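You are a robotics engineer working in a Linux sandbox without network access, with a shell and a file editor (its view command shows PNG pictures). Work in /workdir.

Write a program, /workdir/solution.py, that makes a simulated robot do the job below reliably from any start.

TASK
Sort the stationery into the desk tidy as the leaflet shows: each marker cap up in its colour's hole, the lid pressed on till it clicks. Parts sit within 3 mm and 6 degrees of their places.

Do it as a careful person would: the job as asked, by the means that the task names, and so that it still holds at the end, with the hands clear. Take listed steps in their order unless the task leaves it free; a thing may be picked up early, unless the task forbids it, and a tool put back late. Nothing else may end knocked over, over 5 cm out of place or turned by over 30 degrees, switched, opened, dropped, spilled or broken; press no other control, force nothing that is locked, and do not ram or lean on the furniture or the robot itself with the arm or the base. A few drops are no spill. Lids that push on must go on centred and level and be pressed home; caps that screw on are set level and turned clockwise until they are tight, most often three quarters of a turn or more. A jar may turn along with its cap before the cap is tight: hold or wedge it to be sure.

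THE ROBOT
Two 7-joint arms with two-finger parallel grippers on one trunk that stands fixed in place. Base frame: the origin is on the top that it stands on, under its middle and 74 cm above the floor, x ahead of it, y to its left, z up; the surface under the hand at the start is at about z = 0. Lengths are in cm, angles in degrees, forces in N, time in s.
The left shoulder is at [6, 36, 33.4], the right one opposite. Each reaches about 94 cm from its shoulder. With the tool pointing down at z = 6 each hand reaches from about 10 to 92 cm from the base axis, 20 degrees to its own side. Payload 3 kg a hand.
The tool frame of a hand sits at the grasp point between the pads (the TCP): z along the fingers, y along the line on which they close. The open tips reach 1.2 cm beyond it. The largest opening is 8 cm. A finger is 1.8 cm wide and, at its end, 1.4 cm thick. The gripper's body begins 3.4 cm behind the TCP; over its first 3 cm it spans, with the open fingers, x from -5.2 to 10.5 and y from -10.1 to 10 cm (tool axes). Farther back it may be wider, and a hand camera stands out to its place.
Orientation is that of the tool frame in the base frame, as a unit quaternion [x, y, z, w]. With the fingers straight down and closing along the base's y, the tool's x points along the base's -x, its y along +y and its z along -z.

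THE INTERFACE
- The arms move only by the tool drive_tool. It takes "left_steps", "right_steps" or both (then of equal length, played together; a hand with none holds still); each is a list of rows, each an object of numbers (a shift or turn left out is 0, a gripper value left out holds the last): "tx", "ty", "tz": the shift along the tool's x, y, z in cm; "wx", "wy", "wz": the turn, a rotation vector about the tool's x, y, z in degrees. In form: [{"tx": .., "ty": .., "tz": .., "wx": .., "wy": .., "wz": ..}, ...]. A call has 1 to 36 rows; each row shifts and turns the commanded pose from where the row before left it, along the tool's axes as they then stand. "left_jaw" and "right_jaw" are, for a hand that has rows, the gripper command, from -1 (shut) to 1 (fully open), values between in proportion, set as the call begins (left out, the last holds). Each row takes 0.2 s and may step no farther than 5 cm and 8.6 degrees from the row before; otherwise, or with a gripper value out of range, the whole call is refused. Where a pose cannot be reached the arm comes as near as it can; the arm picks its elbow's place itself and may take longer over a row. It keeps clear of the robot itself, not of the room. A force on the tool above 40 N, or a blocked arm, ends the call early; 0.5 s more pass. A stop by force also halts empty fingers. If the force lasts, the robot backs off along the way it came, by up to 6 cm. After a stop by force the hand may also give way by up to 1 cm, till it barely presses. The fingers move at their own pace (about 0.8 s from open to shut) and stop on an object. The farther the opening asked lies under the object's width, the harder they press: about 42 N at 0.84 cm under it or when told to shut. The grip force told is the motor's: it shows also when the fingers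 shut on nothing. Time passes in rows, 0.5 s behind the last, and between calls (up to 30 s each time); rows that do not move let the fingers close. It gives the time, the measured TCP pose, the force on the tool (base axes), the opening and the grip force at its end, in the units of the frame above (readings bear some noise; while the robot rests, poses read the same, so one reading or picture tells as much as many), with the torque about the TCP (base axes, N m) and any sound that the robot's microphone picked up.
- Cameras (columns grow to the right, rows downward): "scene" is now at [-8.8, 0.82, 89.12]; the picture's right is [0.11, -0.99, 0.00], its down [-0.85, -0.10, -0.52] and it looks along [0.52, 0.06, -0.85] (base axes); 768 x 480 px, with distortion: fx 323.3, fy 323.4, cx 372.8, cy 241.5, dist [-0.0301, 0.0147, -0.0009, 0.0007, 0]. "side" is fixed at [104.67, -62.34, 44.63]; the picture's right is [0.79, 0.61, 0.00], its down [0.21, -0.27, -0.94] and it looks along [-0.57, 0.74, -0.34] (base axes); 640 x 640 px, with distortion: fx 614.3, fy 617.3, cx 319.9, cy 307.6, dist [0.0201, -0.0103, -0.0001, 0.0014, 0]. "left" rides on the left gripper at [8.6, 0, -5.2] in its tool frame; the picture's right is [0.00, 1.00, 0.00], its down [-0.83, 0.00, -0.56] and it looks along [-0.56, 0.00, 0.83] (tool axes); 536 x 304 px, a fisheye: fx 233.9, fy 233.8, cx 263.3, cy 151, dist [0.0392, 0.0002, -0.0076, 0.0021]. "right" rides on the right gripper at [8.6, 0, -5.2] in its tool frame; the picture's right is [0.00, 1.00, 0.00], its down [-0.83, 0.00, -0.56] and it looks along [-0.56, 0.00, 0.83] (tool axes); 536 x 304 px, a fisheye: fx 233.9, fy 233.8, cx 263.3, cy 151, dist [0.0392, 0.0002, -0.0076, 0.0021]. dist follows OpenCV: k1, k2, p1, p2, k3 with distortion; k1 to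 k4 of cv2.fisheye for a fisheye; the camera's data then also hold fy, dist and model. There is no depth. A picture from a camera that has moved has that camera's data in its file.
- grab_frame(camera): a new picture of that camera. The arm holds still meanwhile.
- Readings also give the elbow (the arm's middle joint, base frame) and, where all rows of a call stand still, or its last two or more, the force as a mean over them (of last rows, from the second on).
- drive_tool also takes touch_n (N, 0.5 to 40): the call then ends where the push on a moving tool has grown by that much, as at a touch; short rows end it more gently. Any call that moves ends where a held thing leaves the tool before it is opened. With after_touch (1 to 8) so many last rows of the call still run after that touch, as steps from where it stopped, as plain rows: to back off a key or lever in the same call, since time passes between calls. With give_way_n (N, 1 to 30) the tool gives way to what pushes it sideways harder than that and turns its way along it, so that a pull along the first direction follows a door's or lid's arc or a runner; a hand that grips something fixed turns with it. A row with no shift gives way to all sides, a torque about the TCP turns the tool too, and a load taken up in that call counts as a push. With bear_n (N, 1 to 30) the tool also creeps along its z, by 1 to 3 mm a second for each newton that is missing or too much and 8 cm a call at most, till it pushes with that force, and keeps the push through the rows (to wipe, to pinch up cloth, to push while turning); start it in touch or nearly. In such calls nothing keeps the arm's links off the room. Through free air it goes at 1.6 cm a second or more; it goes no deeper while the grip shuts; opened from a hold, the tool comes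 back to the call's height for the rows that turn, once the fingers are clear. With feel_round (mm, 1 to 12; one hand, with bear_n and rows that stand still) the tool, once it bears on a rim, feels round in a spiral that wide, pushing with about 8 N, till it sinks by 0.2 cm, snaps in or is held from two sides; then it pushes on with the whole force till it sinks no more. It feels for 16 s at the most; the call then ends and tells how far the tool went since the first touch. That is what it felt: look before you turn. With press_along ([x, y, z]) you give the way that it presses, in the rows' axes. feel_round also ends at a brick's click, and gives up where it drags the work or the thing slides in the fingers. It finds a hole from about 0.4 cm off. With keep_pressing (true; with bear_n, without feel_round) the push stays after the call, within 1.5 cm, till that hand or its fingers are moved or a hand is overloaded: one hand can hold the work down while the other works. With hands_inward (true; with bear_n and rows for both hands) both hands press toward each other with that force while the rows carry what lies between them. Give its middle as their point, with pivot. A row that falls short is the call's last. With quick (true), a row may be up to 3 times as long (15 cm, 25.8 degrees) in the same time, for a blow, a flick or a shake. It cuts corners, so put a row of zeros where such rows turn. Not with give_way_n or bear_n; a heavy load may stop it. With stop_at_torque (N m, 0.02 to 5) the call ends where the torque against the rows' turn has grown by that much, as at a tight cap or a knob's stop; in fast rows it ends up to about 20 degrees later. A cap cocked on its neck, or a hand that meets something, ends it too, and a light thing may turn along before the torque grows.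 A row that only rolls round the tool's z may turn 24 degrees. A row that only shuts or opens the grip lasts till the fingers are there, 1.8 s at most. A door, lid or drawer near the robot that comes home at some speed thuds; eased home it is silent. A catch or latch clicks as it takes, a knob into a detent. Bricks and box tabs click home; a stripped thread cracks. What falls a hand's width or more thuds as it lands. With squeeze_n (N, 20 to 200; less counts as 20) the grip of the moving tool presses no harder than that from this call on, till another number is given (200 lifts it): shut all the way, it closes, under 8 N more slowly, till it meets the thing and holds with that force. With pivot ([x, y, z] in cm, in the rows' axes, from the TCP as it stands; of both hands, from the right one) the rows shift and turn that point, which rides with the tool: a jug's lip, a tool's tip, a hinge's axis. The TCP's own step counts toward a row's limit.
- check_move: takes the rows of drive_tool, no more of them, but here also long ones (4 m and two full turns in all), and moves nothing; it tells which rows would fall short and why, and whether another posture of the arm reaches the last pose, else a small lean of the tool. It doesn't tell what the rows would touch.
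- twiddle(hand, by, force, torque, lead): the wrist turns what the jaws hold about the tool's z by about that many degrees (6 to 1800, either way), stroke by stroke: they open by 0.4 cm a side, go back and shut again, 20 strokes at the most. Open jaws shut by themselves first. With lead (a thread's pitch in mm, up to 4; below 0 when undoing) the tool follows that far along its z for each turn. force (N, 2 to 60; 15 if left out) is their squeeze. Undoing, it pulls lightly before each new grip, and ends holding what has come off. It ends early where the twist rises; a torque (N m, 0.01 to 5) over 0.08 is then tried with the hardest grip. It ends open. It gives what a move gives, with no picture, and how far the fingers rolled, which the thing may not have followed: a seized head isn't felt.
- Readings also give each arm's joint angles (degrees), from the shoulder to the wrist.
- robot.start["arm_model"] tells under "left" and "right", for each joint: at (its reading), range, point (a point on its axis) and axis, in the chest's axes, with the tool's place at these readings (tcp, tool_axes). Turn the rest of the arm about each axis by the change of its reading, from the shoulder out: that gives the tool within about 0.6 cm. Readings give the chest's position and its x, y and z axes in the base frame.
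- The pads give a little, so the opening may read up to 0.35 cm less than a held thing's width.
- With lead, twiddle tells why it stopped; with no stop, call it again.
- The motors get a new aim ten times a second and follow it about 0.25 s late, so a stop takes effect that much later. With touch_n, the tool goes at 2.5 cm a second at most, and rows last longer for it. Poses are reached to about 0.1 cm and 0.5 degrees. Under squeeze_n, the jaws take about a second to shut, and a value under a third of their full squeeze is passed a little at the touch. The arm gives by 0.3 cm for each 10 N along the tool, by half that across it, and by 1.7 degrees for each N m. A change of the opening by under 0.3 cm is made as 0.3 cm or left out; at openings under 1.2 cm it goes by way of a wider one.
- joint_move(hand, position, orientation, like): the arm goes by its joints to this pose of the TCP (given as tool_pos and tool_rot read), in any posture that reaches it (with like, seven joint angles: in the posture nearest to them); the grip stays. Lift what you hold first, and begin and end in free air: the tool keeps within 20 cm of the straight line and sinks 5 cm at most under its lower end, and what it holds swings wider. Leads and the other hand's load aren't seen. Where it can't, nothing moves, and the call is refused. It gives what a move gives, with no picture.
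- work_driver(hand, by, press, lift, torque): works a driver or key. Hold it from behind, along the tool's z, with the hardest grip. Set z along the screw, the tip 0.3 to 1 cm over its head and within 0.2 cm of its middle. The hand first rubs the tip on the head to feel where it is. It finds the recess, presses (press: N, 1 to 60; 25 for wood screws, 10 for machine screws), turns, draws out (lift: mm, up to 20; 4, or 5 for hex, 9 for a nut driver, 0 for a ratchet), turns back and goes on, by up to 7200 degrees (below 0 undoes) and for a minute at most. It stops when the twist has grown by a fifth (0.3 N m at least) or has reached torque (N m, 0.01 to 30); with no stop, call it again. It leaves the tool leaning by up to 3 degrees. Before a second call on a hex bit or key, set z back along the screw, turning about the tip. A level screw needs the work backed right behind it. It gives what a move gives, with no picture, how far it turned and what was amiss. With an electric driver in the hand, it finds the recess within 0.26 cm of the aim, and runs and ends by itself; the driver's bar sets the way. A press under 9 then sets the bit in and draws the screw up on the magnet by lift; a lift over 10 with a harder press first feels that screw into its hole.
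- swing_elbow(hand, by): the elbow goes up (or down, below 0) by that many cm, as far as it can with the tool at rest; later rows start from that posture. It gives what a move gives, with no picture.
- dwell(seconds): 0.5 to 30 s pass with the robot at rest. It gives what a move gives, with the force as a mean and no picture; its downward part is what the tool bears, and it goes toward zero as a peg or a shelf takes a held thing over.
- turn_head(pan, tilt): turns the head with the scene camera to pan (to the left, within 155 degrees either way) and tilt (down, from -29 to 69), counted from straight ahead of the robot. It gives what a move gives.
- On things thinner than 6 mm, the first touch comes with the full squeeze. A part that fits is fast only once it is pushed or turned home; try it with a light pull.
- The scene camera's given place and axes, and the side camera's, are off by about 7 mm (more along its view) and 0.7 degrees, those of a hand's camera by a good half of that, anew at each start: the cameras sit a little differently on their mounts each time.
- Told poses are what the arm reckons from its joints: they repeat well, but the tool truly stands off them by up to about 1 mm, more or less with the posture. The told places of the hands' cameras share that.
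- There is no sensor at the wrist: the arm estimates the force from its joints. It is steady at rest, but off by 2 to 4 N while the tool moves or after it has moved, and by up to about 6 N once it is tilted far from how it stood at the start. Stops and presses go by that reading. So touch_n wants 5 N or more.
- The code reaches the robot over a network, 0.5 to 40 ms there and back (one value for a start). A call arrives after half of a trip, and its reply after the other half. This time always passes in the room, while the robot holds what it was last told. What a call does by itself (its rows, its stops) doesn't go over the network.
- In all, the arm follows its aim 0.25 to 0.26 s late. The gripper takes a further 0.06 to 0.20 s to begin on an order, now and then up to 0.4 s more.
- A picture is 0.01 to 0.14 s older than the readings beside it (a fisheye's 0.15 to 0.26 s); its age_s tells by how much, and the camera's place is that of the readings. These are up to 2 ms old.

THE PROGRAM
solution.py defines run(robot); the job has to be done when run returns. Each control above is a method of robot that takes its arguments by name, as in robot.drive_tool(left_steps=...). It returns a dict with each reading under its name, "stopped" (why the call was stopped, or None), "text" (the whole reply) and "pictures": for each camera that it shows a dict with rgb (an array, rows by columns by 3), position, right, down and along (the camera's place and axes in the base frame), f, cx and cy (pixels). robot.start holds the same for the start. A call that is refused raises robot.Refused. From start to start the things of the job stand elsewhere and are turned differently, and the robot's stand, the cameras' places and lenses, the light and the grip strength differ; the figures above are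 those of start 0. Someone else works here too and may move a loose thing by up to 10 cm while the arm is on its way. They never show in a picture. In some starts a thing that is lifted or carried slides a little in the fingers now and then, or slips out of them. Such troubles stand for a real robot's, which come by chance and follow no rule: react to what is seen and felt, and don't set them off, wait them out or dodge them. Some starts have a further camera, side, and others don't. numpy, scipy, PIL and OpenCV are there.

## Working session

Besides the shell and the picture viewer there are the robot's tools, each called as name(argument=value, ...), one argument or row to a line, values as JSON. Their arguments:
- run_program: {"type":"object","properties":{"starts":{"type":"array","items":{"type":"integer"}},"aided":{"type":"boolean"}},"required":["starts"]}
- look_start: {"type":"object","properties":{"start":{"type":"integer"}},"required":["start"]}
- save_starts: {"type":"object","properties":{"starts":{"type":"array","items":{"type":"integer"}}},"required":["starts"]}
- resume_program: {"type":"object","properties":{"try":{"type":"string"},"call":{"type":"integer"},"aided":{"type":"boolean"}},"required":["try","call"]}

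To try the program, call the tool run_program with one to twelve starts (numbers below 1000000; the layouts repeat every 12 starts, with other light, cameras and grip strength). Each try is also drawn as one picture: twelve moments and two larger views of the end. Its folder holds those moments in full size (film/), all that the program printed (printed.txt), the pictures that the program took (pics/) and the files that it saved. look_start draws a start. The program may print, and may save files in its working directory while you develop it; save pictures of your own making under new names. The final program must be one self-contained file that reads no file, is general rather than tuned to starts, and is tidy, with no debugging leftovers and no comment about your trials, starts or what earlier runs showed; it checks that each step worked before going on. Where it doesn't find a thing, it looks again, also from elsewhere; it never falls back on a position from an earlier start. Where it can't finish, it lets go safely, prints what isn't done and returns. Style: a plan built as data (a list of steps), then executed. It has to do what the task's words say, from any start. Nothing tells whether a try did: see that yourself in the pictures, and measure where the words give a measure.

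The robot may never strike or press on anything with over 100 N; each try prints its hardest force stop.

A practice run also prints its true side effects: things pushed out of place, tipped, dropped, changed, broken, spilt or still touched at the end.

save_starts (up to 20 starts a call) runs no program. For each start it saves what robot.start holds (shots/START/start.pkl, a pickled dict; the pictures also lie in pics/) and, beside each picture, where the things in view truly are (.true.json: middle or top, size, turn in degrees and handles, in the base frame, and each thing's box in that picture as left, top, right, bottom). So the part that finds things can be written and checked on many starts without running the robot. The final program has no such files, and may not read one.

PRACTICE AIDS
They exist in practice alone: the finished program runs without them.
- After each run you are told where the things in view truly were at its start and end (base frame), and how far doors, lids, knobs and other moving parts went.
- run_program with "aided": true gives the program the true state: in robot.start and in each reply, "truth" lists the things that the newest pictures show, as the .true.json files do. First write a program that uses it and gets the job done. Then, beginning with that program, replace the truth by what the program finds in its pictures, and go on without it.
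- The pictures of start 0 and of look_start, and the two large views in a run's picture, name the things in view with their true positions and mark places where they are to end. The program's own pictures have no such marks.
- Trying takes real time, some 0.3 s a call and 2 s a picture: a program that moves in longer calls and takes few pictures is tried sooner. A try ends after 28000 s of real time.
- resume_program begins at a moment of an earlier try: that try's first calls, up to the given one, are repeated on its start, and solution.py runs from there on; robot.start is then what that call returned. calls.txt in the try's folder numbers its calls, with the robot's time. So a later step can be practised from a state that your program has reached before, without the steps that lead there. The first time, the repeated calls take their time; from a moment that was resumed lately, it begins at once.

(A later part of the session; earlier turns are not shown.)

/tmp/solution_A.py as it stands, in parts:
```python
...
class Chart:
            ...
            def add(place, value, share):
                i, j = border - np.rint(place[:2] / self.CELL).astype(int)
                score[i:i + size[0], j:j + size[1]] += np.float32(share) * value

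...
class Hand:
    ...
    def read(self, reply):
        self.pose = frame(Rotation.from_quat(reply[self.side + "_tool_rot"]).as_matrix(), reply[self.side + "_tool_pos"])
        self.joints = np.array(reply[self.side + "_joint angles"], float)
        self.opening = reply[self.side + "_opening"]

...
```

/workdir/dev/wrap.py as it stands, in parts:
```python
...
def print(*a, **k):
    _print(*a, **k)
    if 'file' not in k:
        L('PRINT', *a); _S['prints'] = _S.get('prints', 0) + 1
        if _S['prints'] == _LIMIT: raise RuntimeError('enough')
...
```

View /tmp/m.jpg

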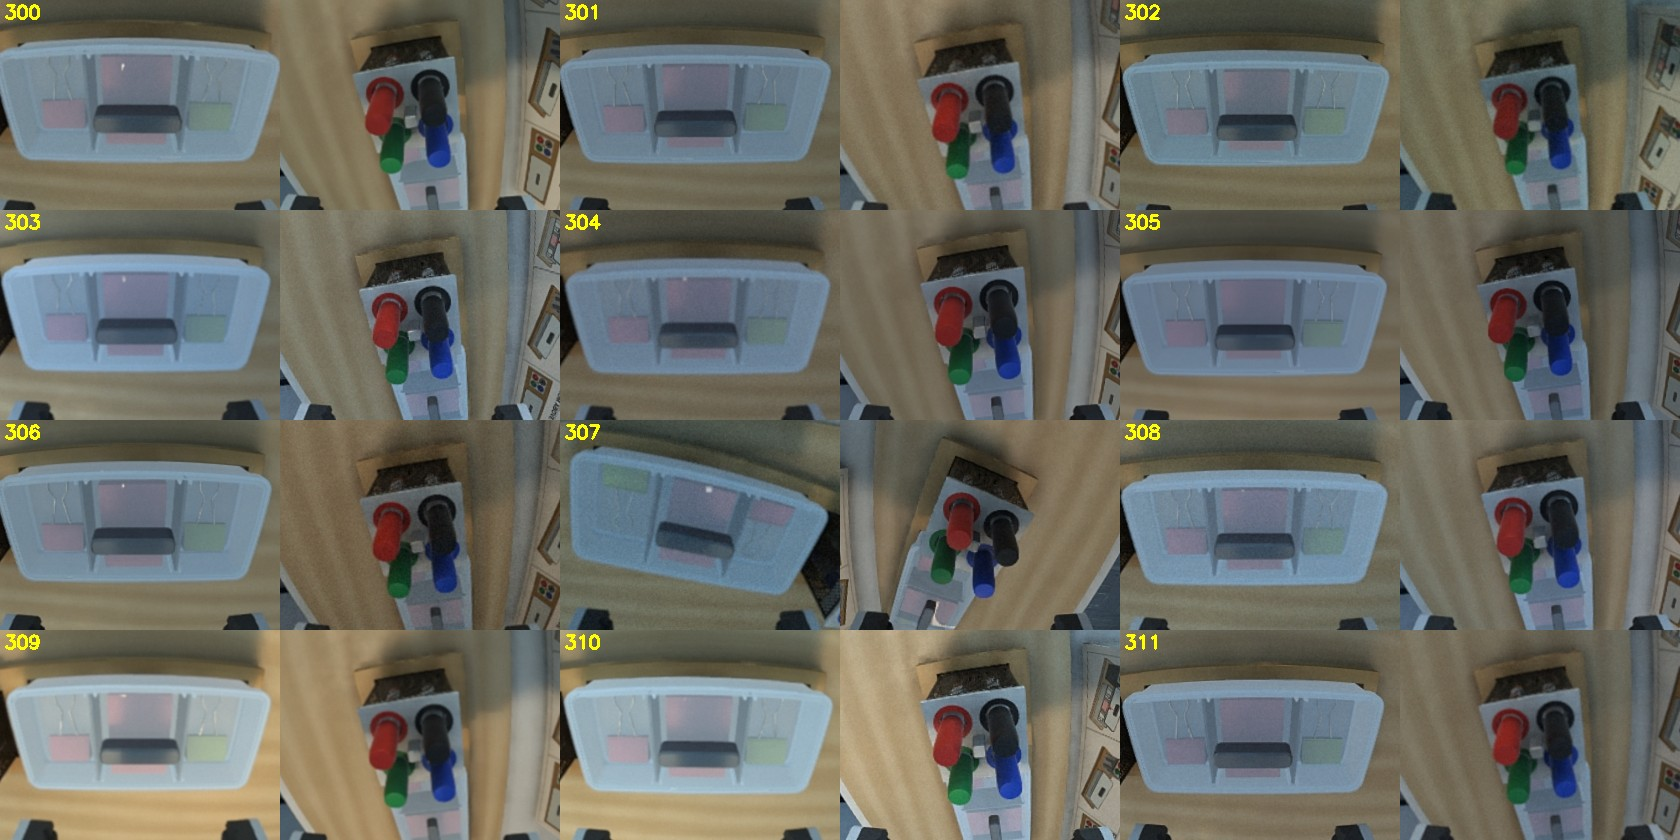

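View /tmp/n.jpg

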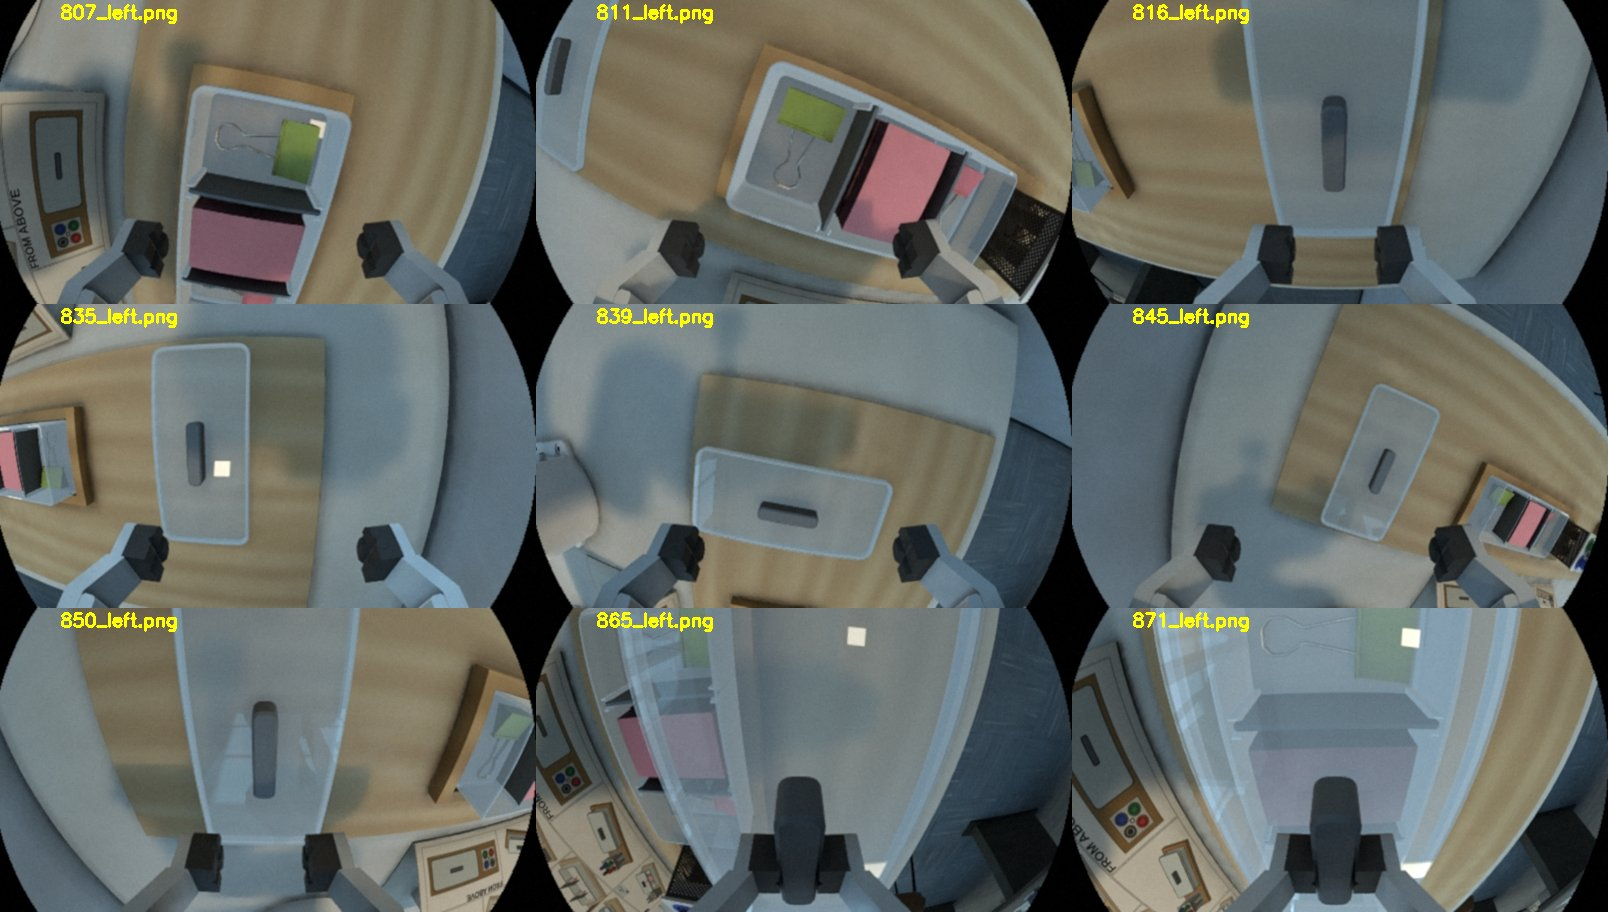

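```bash
cd /workdir && cmp solution.py /tmp/solution_A.py && python3 - <<'EOF'
import ast,re,collections
s=open('solution.py').read(); t=ast.parse(s)
uses=collections.Counter(re.findall(r'[A-Za-z_]\w*',s))
names=set()
for n in ast.walk(t):
    if isinstance(n,(ast.FunctionDef,ast.ClassDef)): names.add(n.name)
    if isinstance(n,ast.Name) and isinstance(n.ctx,ast.Store): names.add(n.id)
    if isinstance(n,ast.Attribute) and isinstance(n.ctx,ast.Store): names.add(n.attr)
    if isinstance(n,ast.alias): names.add(n.name)
print('used once:',[n for n in names if uses[n]<2])
for f in ast.walk(t):
    if isinstance(f,ast.FunctionDef):
        st={n.id for n in ast.walk(f) if isinstance(n,ast.Name) and isinstance(n.ctx,ast.Store)}|{a.arg for a in f.args.args}
        ld={n.id for n in ast.walk(f) if isinstance(n,ast.Name) and isinstance(n.ctx,ast.Load)}
        if st-ld-{'_','self'}: print(f.name,st-ld-{'_','self'})
print([l.strip() for l in s.split('\n') if 'print(' in l])
EOF
```

```text
used once: ['__getitem__', 'numpy']
['print(f"{step.thing}: not in its place")', 'print(f"{step.thing}: {trouble}")', 'print("Not done: " + ", ".join(left) if left else "Everything is in its place.")']
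```

run_program(
  starts=[4812,4813,4814,4815,4816,4817,4818,4819,4820,4821,4822,4823],
  aided=false,
)

```text
start 4812: the program ran to its end; ended at 1501 s after 850 calls; force stops 0; side effects: none; picture: runs/038_start4812/film.png
truly, at the start (base frame, cm): bamboo base middle [41.5, 11.8, 1.8], turned 90.0 degrees; mesh pot middle [32.1, -22.6, 5.4], turned 175.0 degrees; marker grid middle [49.5, -13.7, 3.1], turned 170.0 degrees; red flipchart marker middle [57.8, -6.9, 1.7], turned 96.0 degrees; black flipchart marker middle [57.7, -0.7, 1.7], turned -94.0 degrees; green flipchart marker middle [57.6, 5.1, 1.7], turned 83.0 degrees; blue flipchart marker middle [57.6, 10.8, 1.7], turned 94.0 degrees; frosted case middle [41.0, 36.8, 3.2], turned -178.0 degrees; divider middle [43.0, -26.7, 3.4], turned 90.0 degrees; memo block middle [58.5, 18.8, 1.8], turned 81.0 degrees; divider middle [43.0, -22.7, 3.4], turned 90.0 degrees; memo block middle [59.5, 28.3, 1.8], turned 104.0 degrees; big pink clip middle [60.0, -16.2, 1.4], turned 160.0 degrees; big green clip middle [59.5, 39.8, 1.4], turned 25.0 degrees; frosted lid middle [41.0, 50.0, 2.3], turned 180.0 degrees; stationery board middle [47.5, 12.8, 0.5], turned 90.0 degrees
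truly, at the end (base frame, cm): bamboo base middle [41.5, 11.7, 1.8], turned 89.0 degrees; mesh pot middle [41.4, -0.1, 6.4], turned -1.0 degrees; marker grid middle [41.4, 0.0, 10.9], turned 89.0 degrees; red flipchart marker middle [43.0, -1.8, 9.1], turned 44.0 degrees; black flipchart marker middle [39.5, -1.7, 9.1], turned 0.0 degrees; green flipchart marker middle [43.1, 1.7, 9.1], turned 112.0 degrees; blue flipchart marker middle [39.7, 1.7, 9.1], turned 179.0 degrees; frosted case middle [41.6, 16.9, 4.2], turned 89.0 degrees; divider middle [41.6, 13.2, 4.3], turned -91.0 degrees; memo block middle [41.5, 16.9, 3.2], turned 90.0 degrees; divider middle [41.7, 20.7, 4.3], turned -90.0 degrees; memo block middle [41.4, 16.9, 4.9], turned -90.0 degrees; big pink clip middle [41.5, 10.1, 2.8], turned 90.0 degrees; big green clip middle [41.7, 23.8, 2.8], turned 89.0 degrees; frosted lid middle [41.6, 16.9, 7.1], turned 89.0 degrees; slotted block middle [43.0, -24.7, 1.7], turned 90.0 degrees
second memo block: the fingers didn't get hold of the second memo block
pink clip: not in its place
Everything is in its place.

start 4813: the program ran to its end; ended at 1432 s after 832 calls; force stops 0; side effects: none; picture: runs/038_start4813/film.png
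truly, at the start (base frame, cm): bamboo base middle [46.5, 11.8, 1.8], turned 90.0 degrees; mesh pot middle [41.5, -11.7, 5.4], turned 86.0 degrees; marker grid middle [54.5, -13.7, 3.1], turned 170.0 degrees; red flipchart marker middle [62.8, -6.9, 1.7], turned 96.0 degrees; black flipchart marker middle [62.7, -0.7, 1.7], turned -94.0 degrees; green flipchart marker middle [62.6, 5.1, 1.7], turned 83.0 degrees; blue flipchart marker middle [62.6, 10.8, 1.7], turned 94.0 degrees; frosted case middle [46.0, 36.8, 3.2], turned -178.0 degrees; divider middle [48.0, -26.7, 3.4], turned 90.0 degrees; memo block middle [63.5, 18.8, 1.8], turned 81.0 degrees; divider middle [48.0, -22.7, 3.4], turned 90.0 degrees; memo block middle [63.6, 29.3, 1.8], turned 145.0 degrees; big pink clip middle [65.0, -16.2, 1.4], turned 160.0 degrees; big green clip middle [64.5, 39.8, 1.4], turned 25.0 degrees; frosted lid middle [46.0, 50.0, 2.3], turned 180.0 degrees; stationery board middle [52.5, 12.8, 0.5], turned 90.0 degrees
truly, at the end (base frame, cm): bamboo base middle [46.7, 11.7, 1.8], turned 90.0 degrees; mesh pot middle [46.7, 0.0, 6.4], turned 90.0 degrees; marker grid middle [46.7, 0.0, 10.9], turned 90.0 degrees; red flipchart marker middle [48.5, -1.8, 9.1], turned 46.0 degrees; black flipchart marker middle [44.9, -1.8, 9.1], turned 0.0 degrees; green flipchart marker middle [48.4, 1.8, 9.1], turned 113.0 degrees; blue flipchart marker middle [44.8, 1.8, 9.1], turned 180.0 degrees; frosted case middle [46.6, 16.8, 4.2], turned 90.0 degrees; divider middle [46.6, 13.1, 4.3], turned -90.0 degrees; memo block middle [46.6, 16.8, 3.2], turned 90.0 degrees; divider middle [46.6, 20.6, 4.3], turned -90.0 degrees; memo block middle [46.6, 16.8, 4.9], turned -90.0 degrees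; big pink clip middle [46.6, 10.0, 2.8], turned 91.0 degrees; big green clip middle [46.6, 23.7, 2.8], turned 90.0 degrees; frosted lid middle [46.6, 16.8, 7.1], turned 90.0 degrees; slotted block middle [48.0, -24.7, 1.7], turned 90.0 degrees
pink clip: not in its place
Everything is in its place.

start 4814: the program ran to its end; ended at 1600 s after 911 calls; force stops 0; side effects: none; picture: runs/038_start4814/film.png
truly, at the start (base frame, cm): bamboo base middle [46.5, 16.8, 1.8], turned 90.0 degrees; mesh pot middle [42.5, -8.2, 5.4], turned 98.0 degrees; marker grid middle [54.5, -8.7, 3.1], turned 170.0 degrees; red flipchart marker middle [62.8, -1.9, 1.7], turned 96.0 degrees; black flipchart marker middle [62.7, 4.3, 1.7], turned -94.0 degrees; green flipchart marker middle [62.6, 10.1, 1.7], turned 83.0 degrees; blue flipchart marker middle [62.6, 15.8, 1.7], turned 94.0 degrees; frosted case middle [46.0, 41.8, 3.2], turned -178.0 degrees; divider middle [48.0, -21.7, 3.4], turned 90.0 degrees; memo block middle [60.8, 21.7, 1.8], turned 96.0 degrees; divider middle [48.0, -17.7, 3.4], turned 90.0 degrees; memo block middle [67.3, 34.1, 1.8], turned -134.0 degrees; big pink clip middle [65.0, -11.2, 1.4], turned 160.0 degrees; big green clip middle [64.5, 44.8, 1.4], turned 25.0 degrees; frosted lid middle [46.0, 55.0, 2.3], turned 180.0 degrees; desk tidy leaflet middle [23.1, 18.8, 13.3], turned 91.0 degrees
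truly, at the end (base frame, cm): bamboo base middle [46.7, 16.9, 1.8], turned 90.0 degrees; mesh pot middle [46.8, 5.2, 6.4], turned 90.0 degrees; marker grid middle [46.8, 5.3, 10.9], turned 90.0 degrees; red flipchart marker middle [48.6, 3.4, 9.1], turned 45.0 degrees; black flipchart marker middle [44.9, 3.4, 9.1], turned 0.0 degrees; green flipchart marker middle [48.5, 7.0, 9.1], turned 112.0 degrees; blue flipchart marker middle [45.1, 7.2, 9.1], turned -180.0 degrees; frosted case middle [46.8, 22.2, 4.2], turned 90.0 degrees; divider middle [46.8, 18.4, 4.3], turned -90.0 degrees; memo block middle [46.8, 22.1, 3.2], turned 90.0 degrees; divider middle [46.8, 25.9, 4.3], turned -90.0 degrees; memo block middle [46.7, 22.2, 4.9], turned -90.0 degrees; big pink clip middle [46.8, 15.3, 2.8], turned 90.0 degrees; big green clip middle [46.8, 29.1, 2.8], turned 90.0 degrees; frosted lid middle [46.8, 22.2, 7.1], turned 90.0 degrees; slotted block middle [48.0, -19.7, 1.7], turned 90.0 degrees
first memo block: stopped in row 3 (left hand): the held thing left the tool; the commanded pose is now the measured one
Everything is in its place.

start 4815: the program ran to its end; ended at 1352 s after 793 calls; force stops 0; side effects: none; picture: runs/038_start4815/film.png
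truly, at the start (base frame, cm): bamboo base middle [46.5, 11.8, 1.8], turned 90.0 degrees; mesh pot middle [34.9, -19.2, 5.4], turned 107.0 degrees; marker grid middle [54.5, -13.7, 3.1], turned 170.0 degrees; red flipchart marker middle [62.8, -6.9, 1.7], turned 96.0 degrees; black flipchart marker middle [62.7, -0.7, 1.7], turned -94.0 degrees; green flipchart marker middle [62.6, 5.1, 1.7], turned 83.0 degrees; blue flipchart marker middle [62.6, 10.8, 1.7], turned 94.0 degrees; frosted case middle [46.0, 36.8, 3.2], turned -178.0 degrees; divider middle [48.0, -26.7, 3.4], turned 90.0 degrees; memo block middle [63.5, 18.8, 1.8], turned 81.0 degrees; divider middle [48.0, -22.7, 3.4], turned 90.0 degrees; memo block middle [64.5, 28.3, 1.8], turned 104.0 degrees; big pink clip middle [65.0, -16.2, 1.4], turned 160.0 degrees; big green clip middle [64.5, 39.8, 1.4], turned 25.0 degrees; frosted lid middle [46.0, 50.0, 2.3], turned 180.0 degrees; slotted block middle [48.0, -24.7, 1.7], turned 90.0 degrees
truly, at the end (base frame, cm): bamboo base middle [46.6, 11.8, 1.8], turned 90.0 degrees; mesh pot middle [46.6, 0.1, 6.4], turned 90.0 degrees; marker grid middle [46.6, 0.1, 10.9], turned 90.0 degrees; red flipchart marker middle [48.4, -1.6, 9.1], turned 44.0 degrees; black flipchart marker middle [44.7, -1.6, 9.1], turned -1.0 degrees; green flipchart marker middle [48.4, 1.8, 9.1], turned 113.0 degrees; blue flipchart marker middle [44.9, 1.8, 9.1], turned 180.0 degrees; frosted case middle [46.6, 17.0, 4.2], turned 90.0 degrees; divider middle [46.5, 13.3, 4.3], turned -90.0 degrees; memo block middle [46.7, 17.0, 3.2], turned 90.0 degrees; divider middle [46.5, 20.8, 4.3], turned -90.0 degrees; memo block middle [46.7, 17.0, 4.9], turned 90.0 degrees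; big pink clip middle [46.6, 10.2, 2.8], turned 91.0 degrees; big green clip middle [46.6, 23.9, 2.8], turned 91.0 degrees; frosted lid middle [46.6, 17.0, 7.1], turned 90.0 degrees; slotted block middle [48.0, -24.8, 1.7], turned 90.0 degrees
Everything is in its place.

start 4816: the program ran to its end; ended at 1682 s after 957 calls; force stops 0; side effects: none; picture: runs/038_start4816/film.png
truly, at the start (base frame, cm): bamboo base middle [46.5, 11.8, 1.8], turned 90.0 degrees; mesh pot middle [40.3, -14.1, 5.4], turned -163.0 degrees; marker grid middle [54.5, -13.7, 3.1], turned 170.0 degrees; red flipchart marker middle [62.8, -6.9, 1.7], turned 96.0 degrees; black flipchart marker middle [62.7, -0.7, 1.7], turned -94.0 degrees; green flipchart marker middle [62.6, 5.1, 1.7], turned 83.0 degrees; blue flipchart marker middle [62.6, 10.8, 1.7], turned 94.0 degrees; frosted case middle [46.0, 36.8, 3.2], turned -178.0 degrees; divider middle [48.0, -26.7, 3.4], turned 90.0 degrees; memo block middle [67.2, 19.2, 1.8], turned -91.0 degrees; divider middle [48.0, -22.7, 3.4], turned 90.0 degrees; memo block middle [64.5, 28.3, 1.8], turned 104.0 degrees; big pink clip middle [65.0, -16.2, 1.4], turned 160.0 degrees; big green clip middle [64.5, 39.8, 1.4], turned 25.0 degrees; frosted lid middle [46.0, 50.0, 2.3], turned 180.0 degrees; stationery board middle [52.5, 12.8, 0.5], turned 90.0 degrees
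truly, at the end (base frame, cm): bamboo base middle [46.7, 11.8, 1.8], turned 90.0 degrees; mesh pot middle [46.7, 0.0, 6.4], turned 180.0 degrees; marker grid middle [46.8, 0.1, 10.9], turned 90.0 degrees; red flipchart marker middle [48.6, -1.8, 9.1], turned 44.0 degrees; black flipchart marker middle [44.9, -1.6, 9.1], turned 0.0 degrees; green flipchart marker middle [48.5, 1.8, 9.1], turned 112.0 degrees; blue flipchart marker middle [45.1, 1.8, 9.1], turned 180.0 degrees; frosted case middle [46.8, 16.9, 4.2], turned 90.0 degrees; divider middle [46.7, 20.7, 4.3], turned 90.0 degrees; memo block middle [46.8, 17.0, 4.9], turned -90.0 degrees; divider middle [46.7, 13.2, 4.3], turned 90.0 degrees; memo block middle [46.8, 16.9, 3.2], turned 90.0 degrees; big pink clip middle [46.7, 10.0, 2.8], turned 91.0 degrees; big green clip middle [46.8, 23.9, 2.8], turned 90.0 degrees; frosted lid middle [46.8, 16.9, 7.1], turned 90.0 degrees; slotted block middle [48.0, -24.7, 1.7], turned 90.0 degrees
first divider: stopped in row 14 (right hand): the held thing left the tool; the commanded pose is now the measured one
pink clip: not in its place
Everything is in its place.

start 4817: the program ran to its end; ended at 1439 s after 840 calls; force stops 0; side effects: none; picture: runs/038_start4817/film.png
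truly, at the start (base frame, cm): bamboo base middle [46.5, 11.8, 1.8], turned 90.0 degrees; mesh pot middle [42.5, -13.2, 5.4], turned 98.0 degrees; marker grid middle [54.5, -13.7, 3.1], turned 170.0 degrees; red flipchart marker middle [62.8, -6.9, 1.7], turned 96.0 degrees; black flipchart marker middle [62.7, -0.7, 1.7], turned -94.0 degrees; green flipchart marker middle [62.6, 5.1, 1.7], turned 83.0 degrees; blue flipchart marker middle [62.6, 10.8, 1.7], turned 94.0 degrees; frosted case middle [46.0, 36.8, 3.2], turned -178.0 degrees; divider middle [48.0, -26.7, 3.4], turned 90.0 degrees; memo block middle [64.5, 24.1, 1.8], turned -74.0 degrees; divider middle [48.0, -22.7, 3.4], turned 90.0 degrees; memo block middle [65.2, 32.1, 1.8], turned 101.0 degrees; big pink clip middle [65.0, -16.2, 1.4], turned 160.0 degrees; big green clip middle [68.7, 42.3, 1.2], turned 75.0 degrees; frosted lid middle [46.0, 50.0, 2.3], turned -180.0 degrees; slotted block middle [48.0, -24.7, 1.7], turned 90.0 degrees
truly, at the end (base frame, cm): bamboo base middle [46.7, 11.8, 1.8], turned 90.0 degrees; mesh pot middle [46.6, 0.0, 6.4], turned 90.0 degrees; marker grid middle [46.6, 0.1, 10.9], turned 90.0 degrees; red flipchart marker middle [48.4, -1.7, 9.1], turned 44.0 degrees; black flipchart marker middle [44.9, -1.6, 9.1], turned 0.0 degrees; green flipchart marker middle [48.4, 1.8, 9.1], turned 113.0 degrees; blue flipchart marker middle [44.9, 1.8, 9.1], turned 180.0 degrees; frosted case middle [46.8, 16.9, 4.2], turned 90.0 degrees; divider middle [46.7, 13.1, 4.3], turned -90.0 degrees; memo block middle [46.8, 16.8, 4.9], turned -91.0 degrees; divider middle [46.7, 20.6, 4.3], turned -90.0 degrees; memo block middle [46.8, 16.9, 3.2], turned 90.0 degrees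; big pink clip middle [46.6, 10.0, 2.8], turned 90.0 degrees; big green clip middle [46.8, 23.7, 2.8], turned 90.0 degrees; frosted lid middle [46.8, 16.9, 7.1], turned 90.0 degrees; slotted block middle [48.0, -24.7, 1.7], turned 90.0 degrees
Everything is in its place.

start 4818: the program ran to its end; ended at 1348 s after 808 calls; force stops 0; side effects: none; picture: runs/038_start4818/film.png
truly, at the start (base frame, cm): bamboo base middle [46.5, 11.8, 1.8], turned 90.0 degrees; mesh pot middle [42.5, -13.2, 5.4], turned 98.0 degrees; marker grid middle [54.5, -13.7, 3.1], turned 170.0 degrees; red flipchart marker middle [62.8, -6.9, 1.7], turned 96.0 degrees; black flipchart marker middle [62.7, -0.7, 1.7], turned -94.0 degrees; green flipchart marker middle [62.6, 5.1, 1.7], turned 83.0 degrees; blue flipchart marker middle [62.6, 10.8, 1.7], turned 94.0 degrees; frosted case middle [46.0, 36.8, 3.2], turned -178.0 degrees; divider middle [48.0, -26.7, 3.4], turned 90.0 degrees; memo block middle [65.7, 20.4, 1.8], turned 87.0 degrees; divider middle [48.0, -22.7, 3.4], turned 90.0 degrees; memo block middle [64.5, 28.3, 1.8], turned 104.0 degrees; big pink clip middle [65.0, -16.2, 1.4], turned 160.0 degrees; big green clip middle [64.5, 39.8, 1.4], turned 25.0 degrees; frosted lid middle [46.0, 50.0, 2.3], turned 180.0 degrees; slotted block middle [48.0, -24.7, 1.7], turned 90.0 degrees
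truly, at the end (base frame, cm): bamboo base middle [46.7, 11.9, 1.8], turned 90.0 degrees; mesh pot middle [46.6, 0.1, 6.4], turned 90.0 degrees; marker grid middle [46.6, 0.2, 10.9], turned 90.0 degrees; red flipchart marker middle [48.3, -1.6, 9.1], turned 45.0 degrees; black flipchart marker middle [44.8, -1.5, 9.1], turned 0.0 degrees; green flipchart marker middle [48.5, 1.9, 9.1], turned 112.0 degrees; blue flipchart marker middle [44.9, 1.9, 9.1], turned 178.0 degrees; frosted case middle [46.8, 17.1, 4.2], turned 90.0 degrees; divider middle [46.7, 20.9, 4.3], turned -90.0 degrees; memo block middle [46.8, 17.1, 3.2], turned 90.0 degrees; divider middle [46.8, 13.4, 4.3], turned -90.0 degrees; memo block middle [46.9, 17.0, 4.9], turned 90.0 degrees; big pink clip middle [46.6, 10.1, 2.8], turned 90.0 degrees; big green clip middle [46.8, 24.1, 2.8], turned 90.0 degrees; frosted lid middle [46.8, 17.1, 7.1], turned 90.0 degrees; slotted block middle [48.0, -24.7, 1.7], turned 90.0 degrees
Everything is in its place.

start 4819: the program ran to its end; ended at 2107 s after 1206 calls; force stops 0; side effects: none; picture: runs/038_start4819/film.png
truly, at the start (base frame, cm): bamboo base middle [45.0, 15.3, 1.8], turned -103.0 degrees; mesh pot middle [42.5, -8.2, 5.4], turned 98.0 degrees; marker grid middle [54.5, -8.7, 3.1], turned 170.0 degrees; red flipchart marker middle [62.8, -1.9, 1.7], turned 96.0 degrees; black flipchart marker middle [62.7, 4.3, 1.7], turned -94.0 degrees; green flipchart marker middle [62.6, 10.1, 1.7], turned 83.0 degrees; blue flipchart marker middle [62.6, 15.8, 1.7], turned 94.0 degrees; frosted case middle [46.0, 41.8, 3.2], turned -178.0 degrees; divider middle [48.0, -21.7, 3.4], turned 90.0 degrees;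 memo block middle [67.7, 23.6, 1.8], turned -3.0 degrees; divider middle [48.0, -17.7, 3.4], turned 90.0 degrees; memo block middle [69.2, 34.1, 1.8], turned -172.0 degrees; big pink clip middle [65.0, -11.2, 1.4], turned 160.0 degrees; big green clip middle [64.5, 44.8, 1.4], turned 25.0 degrees; frosted lid middle [46.0, 55.0, 2.3], turned 180.0 degrees; stationery board middle [52.5, 17.8, 0.5], turned 90.0 degrees
truly, at the end (base frame, cm): bamboo base middle [44.9, 15.2, 1.8], turned -103.0 degrees; mesh pot middle [47.5, 26.7, 6.4], turned 77.0 degrees; marker grid middle [47.5, 26.6, 10.9], turned -103.0 degrees; red flipchart marker middle [46.2, 28.7, 9.1], turned 166.0 degrees; black flipchart marker middle [49.7, 27.9, 9.1], turned 122.0 degrees; green flipchart marker middle [45.4, 25.4, 9.1], turned -13.0 degrees; blue flipchart marker middle [48.8, 24.6, 9.1], turned 56.0 degrees; frosted case middle [43.7, 10.1, 4.2], turned 77.0 degrees; divider middle [44.6, 13.8, 4.3], turned -103.0 degrees; memo block middle [43.9, 10.1, 4.9], turned 77.0 degrees; divider middle [42.9, 6.5, 4.3], turned -103.0 degrees; memo block middle [43.9, 10.1, 3.2], turned -103.0 degrees; big pink clip middle [45.4, 16.8, 2.8], turned -102.0 degrees; big green clip middle [42.2, 3.3, 2.8], turned -104.0 degrees; frosted lid middle [43.7, 10.1, 7.1], turned 77.0 degrees; slotted block middle [48.0, -19.7, 1.7], turned 90.0 degrees
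second divider: stopped in row 2 (right hand): the held thing left the tool; the commanded pose is now the measured one
second divider: not in its place
green clip: not in its place
green clip: not in its place
lid: stopped in row 6 (left hand): the held thing left the tool; the commanded pose is now the measured one
Everything is in its place.

start 4820: the program ran to its end; ended at 1558 s after 901 calls; force stops 0; side effects: none; picture: runs/038_start4820/film.png
truly, at the start (base frame, cm): bamboo base middle [46.5, 11.8, 1.8], turned 90.0 degrees; mesh pot middle [42.5, -13.2, 5.4], turned 98.0 degrees; marker grid middle [54.5, -13.7, 3.1], turned 170.0 degrees; red flipchart marker middle [62.8, -6.9, 1.7], turned 96.0 degrees; black flipchart marker middle [62.7, -0.7, 1.7], turned -94.0 degrees; green flipchart marker middle [62.6, 5.1, 1.7], turned 83.0 degrees; blue flipchart marker middle [62.6, 10.8, 1.7], turned 94.0 degrees; frosted case middle [46.0, 36.8, 3.2], turned -178.0 degrees; divider middle [48.0, -26.7, 3.4], turned 90.0 degrees; memo block middle [68.1, 19.0, 1.8], turned -7.0 degrees; divider middle [48.0, -22.7, 3.4], turned 90.0 degrees; memo block middle [59.8, 24.0, 1.8], turned -163.0 degrees; big pink clip middle [65.0, -16.2, 1.4], turned 160.0 degrees; big green clip middle [64.5, 39.8, 1.4], turned 25.0 degrees; frosted lid middle [36.0, 50.5, 2.3], turned 179.0 degrees; slotted block middle [48.0, -24.7, 1.7], turned 90.0 degrees
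truly, at the end (base frame, cm): bamboo base middle [46.6, 11.9, 1.8], turned 90.0 degrees; mesh pot middle [46.7, 0.2, 6.4], turned 90.0 degrees; marker grid middle [46.6, 0.2, 10.9], turned 90.0 degrees; red flipchart marker middle [48.4, -1.7, 9.1], turned 44.0 degrees; black flipchart marker middle [44.8, -1.5, 9.1], turned -1.0 degrees; green flipchart marker middle [48.5, 1.9, 9.1], turned 111.0 degrees; blue flipchart marker middle [45.0, 1.9, 9.1], turned 179.0 degrees; frosted case middle [46.6, 17.1, 4.2], turned 90.0 degrees; divider middle [46.5, 13.4, 4.3], turned -90.0 degrees; memo block middle [46.6, 17.1, 3.2], turned 90.0 degrees; divider middle [46.6, 20.9, 4.3], turned 90.0 degrees; memo block middle [46.6, 17.2, 4.9], turned -90.0 degrees; big pink clip middle [46.6, 10.2, 2.8], turned 91.0 degrees; big green clip middle [46.5, 24.0, 2.8], turned 91.0 degrees; frosted lid middle [46.6, 17.1, 7.1], turned 90.0 degrees; slotted block middle [48.0, -24.8, 1.7], turned 90.0 degrees
grid: stopped in row 4 (right hand): the held thing left the tool; the commanded pose is now the measured one
first divider: stopped in row 18 (right hand): the held thing left the tool; the commanded pose is now the measured one
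Everything is in its place.

start 4821: the program ran to its end; ended at 1376 s after 816 calls; force stops 0; side effects: none; picture: runs/038_start4821/film.png
truly, at the start (base frame, cm): bamboo base middle [46.5, 11.8, 1.8], turned 90.0 degrees; mesh pot middle [37.1, -14.5, 5.4], turned 21.0 degrees; marker grid middle [54.5, -13.7, 3.1], turned 170.0 degrees; red flipchart marker middle [62.8, -6.9, 1.7], turned 96.0 degrees; black flipchart marker middle [62.7, -0.7, 1.7], turned -94.0 degrees; green flipchart marker middle [62.6, 5.1, 1.7], turned 83.0 degrees; blue flipchart marker middle [62.6, 10.8, 1.7], turned 94.0 degrees; frosted case middle [46.0, 36.8, 3.2], turned -178.0 degrees; divider middle [48.0, -26.7, 3.4], turned 90.0 degrees; memo block middle [56.8, 26.4, 1.8], turned -177.0 degrees; divider middle [48.0, -22.7, 3.4], turned 90.0 degrees; memo block middle [69.5, 27.6, 1.8], turned 166.0 degrees; big pink clip middle [65.0, -16.2, 1.4], turned 160.0 degrees; big green clip middle [64.5, 39.8, 1.4], turned 25.0 degrees; frosted lid middle [46.0, 50.0, 2.3], turned 180.0 degrees; slotted block middle [48.0, -24.7, 1.7], turned 90.0 degrees
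truly, at the end (base frame, cm): bamboo base middle [46.7, 11.8, 1.8], turned 90.0 degrees; mesh pot middle [46.6, 0.0, 6.4], turned 0.0 degrees; marker grid middle [46.5, 0.0, 10.9], turned 90.0 degrees; red flipchart marker middle [48.3, -1.7, 9.1], turned 45.0 degrees; black flipchart marker middle [44.8, -1.7, 9.1], turned -1.0 degrees; green flipchart marker middle [48.3, 1.8, 9.1], turned 113.0 degrees; blue flipchart marker middle [44.8, 1.7, 9.1], turned -180.0 degrees; frosted case middle [46.7, 16.9, 4.2], turned 90.0 degrees; divider middle [46.8, 13.2, 4.3], turned -90.0 degrees; memo block middle [46.7, 16.9, 3.2], turned -91.0 degrees; divider middle [46.8, 20.6, 4.3], turned -90.0 degrees; memo block middle [46.6, 16.9, 4.9], turned -90.0 degrees; big pink clip middle [46.7, 10.1, 2.8], turned 89.0 degrees; big green clip middle [46.7, 23.8, 2.8], turned 90.0 degrees; frosted lid middle [46.7, 16.9, 7.1], turned 90.0 degrees; slotted block middle [48.0, -24.6, 1.7], turned 90.0 degrees
first memo block: not in its place
Everything is in its place.

start 4822: the program ran to its end; ended at 1358 s after 796 calls; force stops 0; side effects: none; picture: runs/038_start4822/film.png
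truly, at the start (base frame, cm): bamboo base middle [46.5, 11.8, 1.8], turned 90.0 degrees; mesh pot middle [33.4, -16.0, 5.3], turned 157.0 degrees; marker grid middle [54.5, -13.7, 3.1], turned 170.0 degrees; red flipchart marker middle [62.8, -6.9, 1.7], turned 96.0 degrees; black flipchart marker middle [62.7, -0.7, 1.7], turned -94.0 degrees; green flipchart marker middle [62.6, 5.1, 1.7], turned 83.0 degrees; blue flipchart marker middle [62.6, 10.8, 1.7], turned 94.0 degrees; frosted case middle [46.0, 36.8, 3.2], turned -178.0 degrees; divider middle [48.0, -26.7, 3.4], turned 90.0 degrees; memo block middle [63.5, 18.8, 1.8], turned 81.0 degrees; divider middle [48.0, -22.7, 3.4], turned 90.0 degrees; memo block middle [66.5, 28.1, 1.8], turned 76.0 degrees; big pink clip middle [65.0, -16.2, 1.4], turned 160.0 degrees; big green clip middle [64.5, 39.8, 1.4], turned 25.0 degrees; frosted lid middle [46.0, 50.0, 2.3], turned -180.0 degrees; slotted block middle [48.0, -24.7, 1.7], turned 90.0 degrees
truly, at the end (base frame, cm): bamboo base middle [46.6, 11.9, 1.8], turned 90.0 degrees; mesh pot middle [46.6, 0.2, 6.4], turned 90.0 degrees; marker grid middle [46.6, 0.2, 10.9], turned 90.0 degrees; red flipchart marker middle [48.4, -1.5, 9.1], turned 45.0 degrees; black flipchart marker middle [44.8, -1.5, 9.1], turned 0.0 degrees; green flipchart marker middle [48.4, 2.0, 9.1], turned 112.0 degrees; blue flipchart marker middle [44.9, 1.9, 9.1], turned -180.0 degrees; frosted case middle [46.6, 17.0, 4.2], turned 90.0 degrees; divider middle [46.6, 13.3, 4.3], turned -90.0 degrees; memo block middle [46.6, 17.1, 4.9], turned 90.0 degrees; divider middle [46.5, 20.8, 4.3], turned -90.0 degrees; memo block middle [46.7, 17.0, 3.2], turned 90.0 degrees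; big pink clip middle [46.7, 10.2, 2.8], turned 91.0 degrees; big green clip middle [46.5, 23.8, 2.8], turned 91.0 degrees; frosted lid middle [46.6, 17.0, 7.1], turned 90.0 degrees; slotted block middle [48.0, -24.6, 1.7], turned 90.0 degrees
Everything is in its place.

start 4823: the program ran to its end; ended at 1351 s after 796 calls; force stops 0; side effects: none; picture: runs/038_start4823/film.png
truly, at the start (base frame, cm): bamboo base middle [41.5, 11.8, 1.8], turned 90.0 degrees; mesh pot middle [35.1, -12.1, 5.4], turned -59.0 degrees; marker grid middle [49.5, -13.7, 3.1], turned 170.0 degrees; red flipchart marker middle [57.8, -6.9, 1.7], turned 96.0 degrees; black flipchart marker middle [57.7, -0.6, 1.7], turned -94.0 degrees; green flipchart marker middle [57.6, 5.1, 1.7], turned 83.0 degrees; blue flipchart marker middle [57.6, 10.9, 1.7], turned 94.0 degrees; frosted case middle [41.0, 36.8, 3.2], turned -178.0 degrees; divider middle [43.0, -26.7, 3.4], turned 90.0 degrees; memo block middle [58.5, 18.8, 1.8], turned 81.0 degrees; divider middle [43.0, -22.7, 3.4], turned 90.0 degrees; memo block middle [63.4, 29.2, 1.8], turned -107.0 degrees; big pink clip middle [60.0, -16.2, 1.4], turned 160.0 degrees; big green clip middle [59.5, 39.9, 1.4], turned 25.0 degrees; frosted lid middle [41.0, 50.0, 2.3], turned -180.0 degrees; slotted block middle [43.0, -24.7, 1.7], turned 90.0 degrees
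truly, at the end (base frame, cm): bamboo base middle [41.6, 11.9, 1.8], turned 90.0 degrees; mesh pot middle [41.6, 0.1, 6.4], turned -90.0 degrees; marker grid middle [41.7, 0.1, 10.9], turned 90.0 degrees; red flipchart marker middle [43.4, -1.7, 9.1], turned 45.0 degrees; black flipchart marker middle [39.9, -1.5, 9.1], turned 1.0 degrees; green flipchart marker middle [43.4, 1.8, 9.1], turned 112.0 degrees; blue flipchart marker middle [39.9, 1.8, 9.1], turned 180.0 degrees; frosted case middle [41.7, 17.0, 4.2], turned 90.0 degrees; divider middle [41.7, 13.3, 4.3], turned -90.0 degrees; memo block middle [41.7, 17.0, 3.2], turned 90.0 degrees; divider middle [41.7, 20.7, 4.3], turned -90.0 degrees; memo block middle [41.7, 17.0, 4.9], turned -90.0 degrees; big pink clip middle [41.7, 10.2, 2.8], turned 90.0 degrees; big green clip middle [41.7, 23.9, 2.8], turned 89.0 degrees; frosted lid middle [41.7, 17.0, 7.1], turned 90.0 degrees; slotted block middle [43.0, -24.7, 1.7], turned 90.0 degrees
Everything is in its place.
```

```bash
cd /workdir && cmp solution.py /tmp/solution_A.py && cmp solution.py runs/038_start4823/solution.py && python3 - <<'EOF'
import glob,cv2,numpy as np,json
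ims=[]
key=lambda f:int(f.split('/')[-1].split('_')[0])
for d in sorted(glob.glob('runs/038_start*')):
    p=sorted(glob.glob(d+'/pics/*.png'),key=key)
    im=np.hstack([cv2.imread(p[k])[20:230,128:408] for k in (-6,-2)]); cv2.putText(im,d[-4:],(4,18),0,.6,(0,255,255),2); ims.append(im)
cv2.imwrite('/tmp/m.jpg',np.vstack([np.hstack(ims[i:i+3]) for i in range(0,12,3)]),[1,90])
p=sorted(glob.glob('runs/038_start4812/pics/*.png'),key=key)
p=p[-36:-27]
ims=[cv2.imread(f) for f in p]
for im,f in zip(ims,p): cv2.putText(im,f.split('/')[-1],(60,18),0,.6,(0,255,255),2)
cv2.imwrite('/tmp/n.jpg',cv2.resize(np.vstack([np.hstack(ims[i:i+3]) for i in range(0,9,3)]),None,fx=.75,fy=.75,interpolation=cv2.INTER_AREA),[1,85])
EOF
```

```text
(no output)
```

View /tmp/m.jpg

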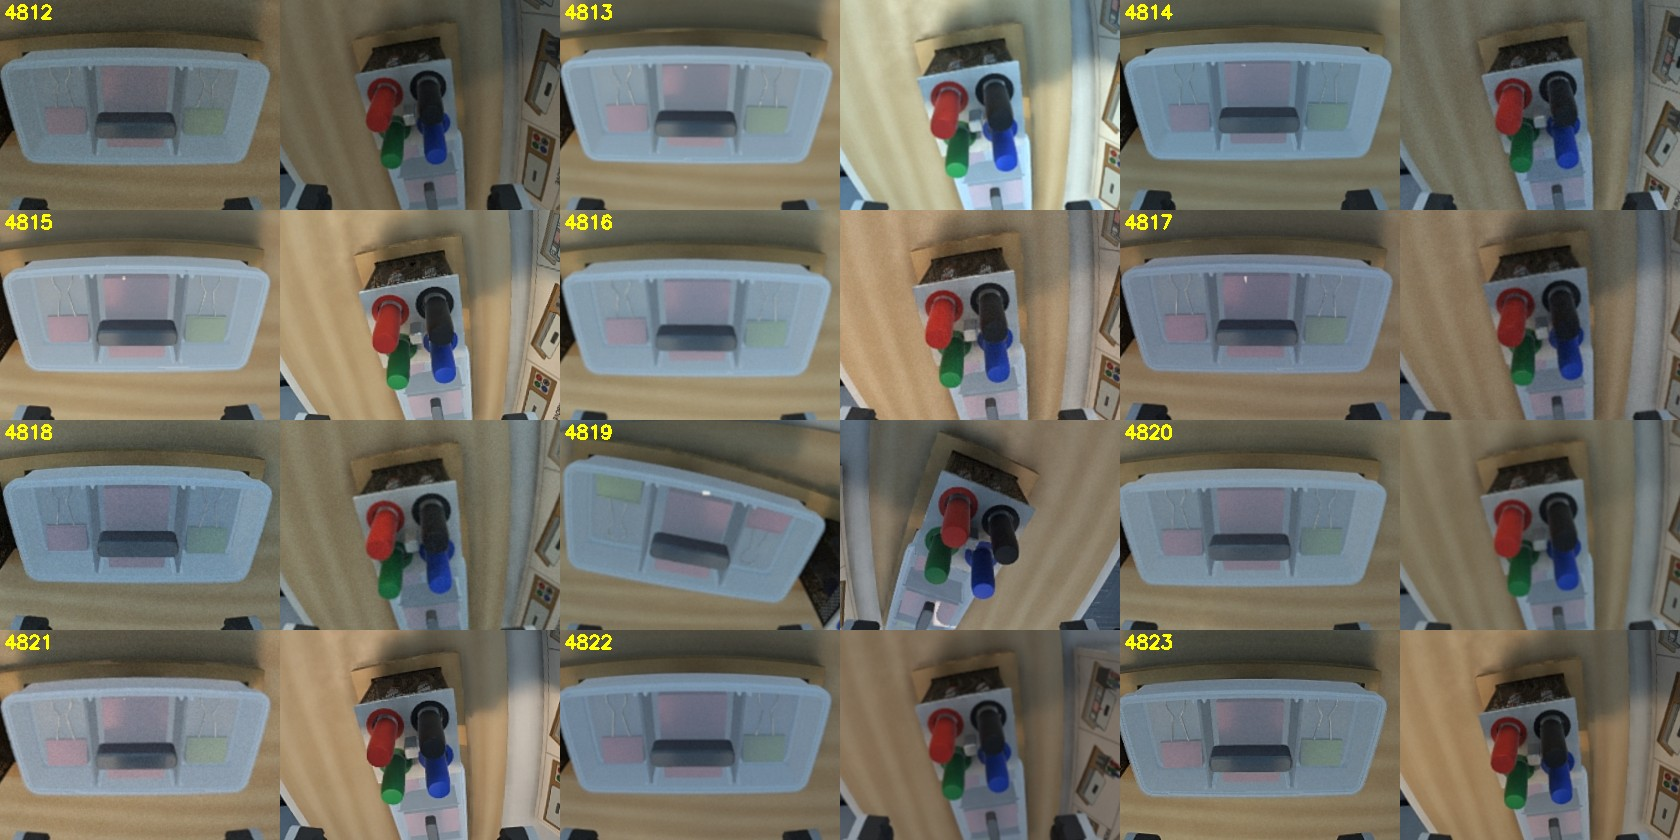

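View /tmp/n.jpg

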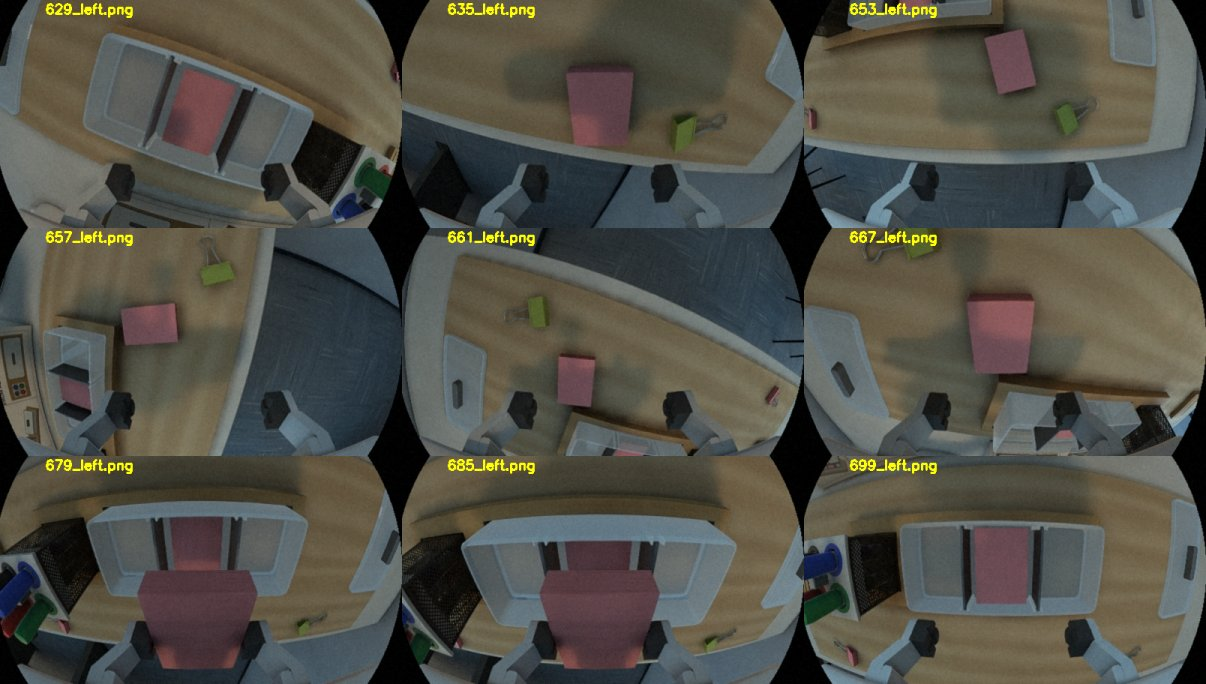

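```bash
cd /workdir && cmp solution.py /tmp/solution_A.py && echo "identical to tested build" && wc -l solution.py && python3 -c "import ast;ast.parse(open('solution.py').read());print('parses')" && grep -nE "truth|open\(|pickle|json|imread|imwrite|np\.load" solution.py; sed -n 1,30p solution.py
```

```text
identical to tested build
1891 solution.py
parses
"""Sort the stationery into the desk tidy, in the order of the leaflet.

The hands' cameras find each thing by fitting a model of its edges and colours. Every step of PLAN is looked at,
picked up, lined up over its place, set down and looked at again; what isn't right is done over.
"""
import contextlib
import copy
import functools
import itertools
from dataclasses import dataclass

import cv2
import numpy as np
from scipy.optimize import linear_sum_assignment
from scipy.spatial.transform import Rotation

# ---------------------------------------------------------------- geometry (cm, degrees)

X, Y, Z = np.eye(3)


def unit(v):
    v = np.asarray(v, float)
    return v / (np.linalg.norm(v, axis=-1, keepdims=True) + 1e-12)


def shift(x=0.0, y=0.0, z=0.0):
    T = np.eye(4)
    T[:3, 3] = x, y, z
    return T
```

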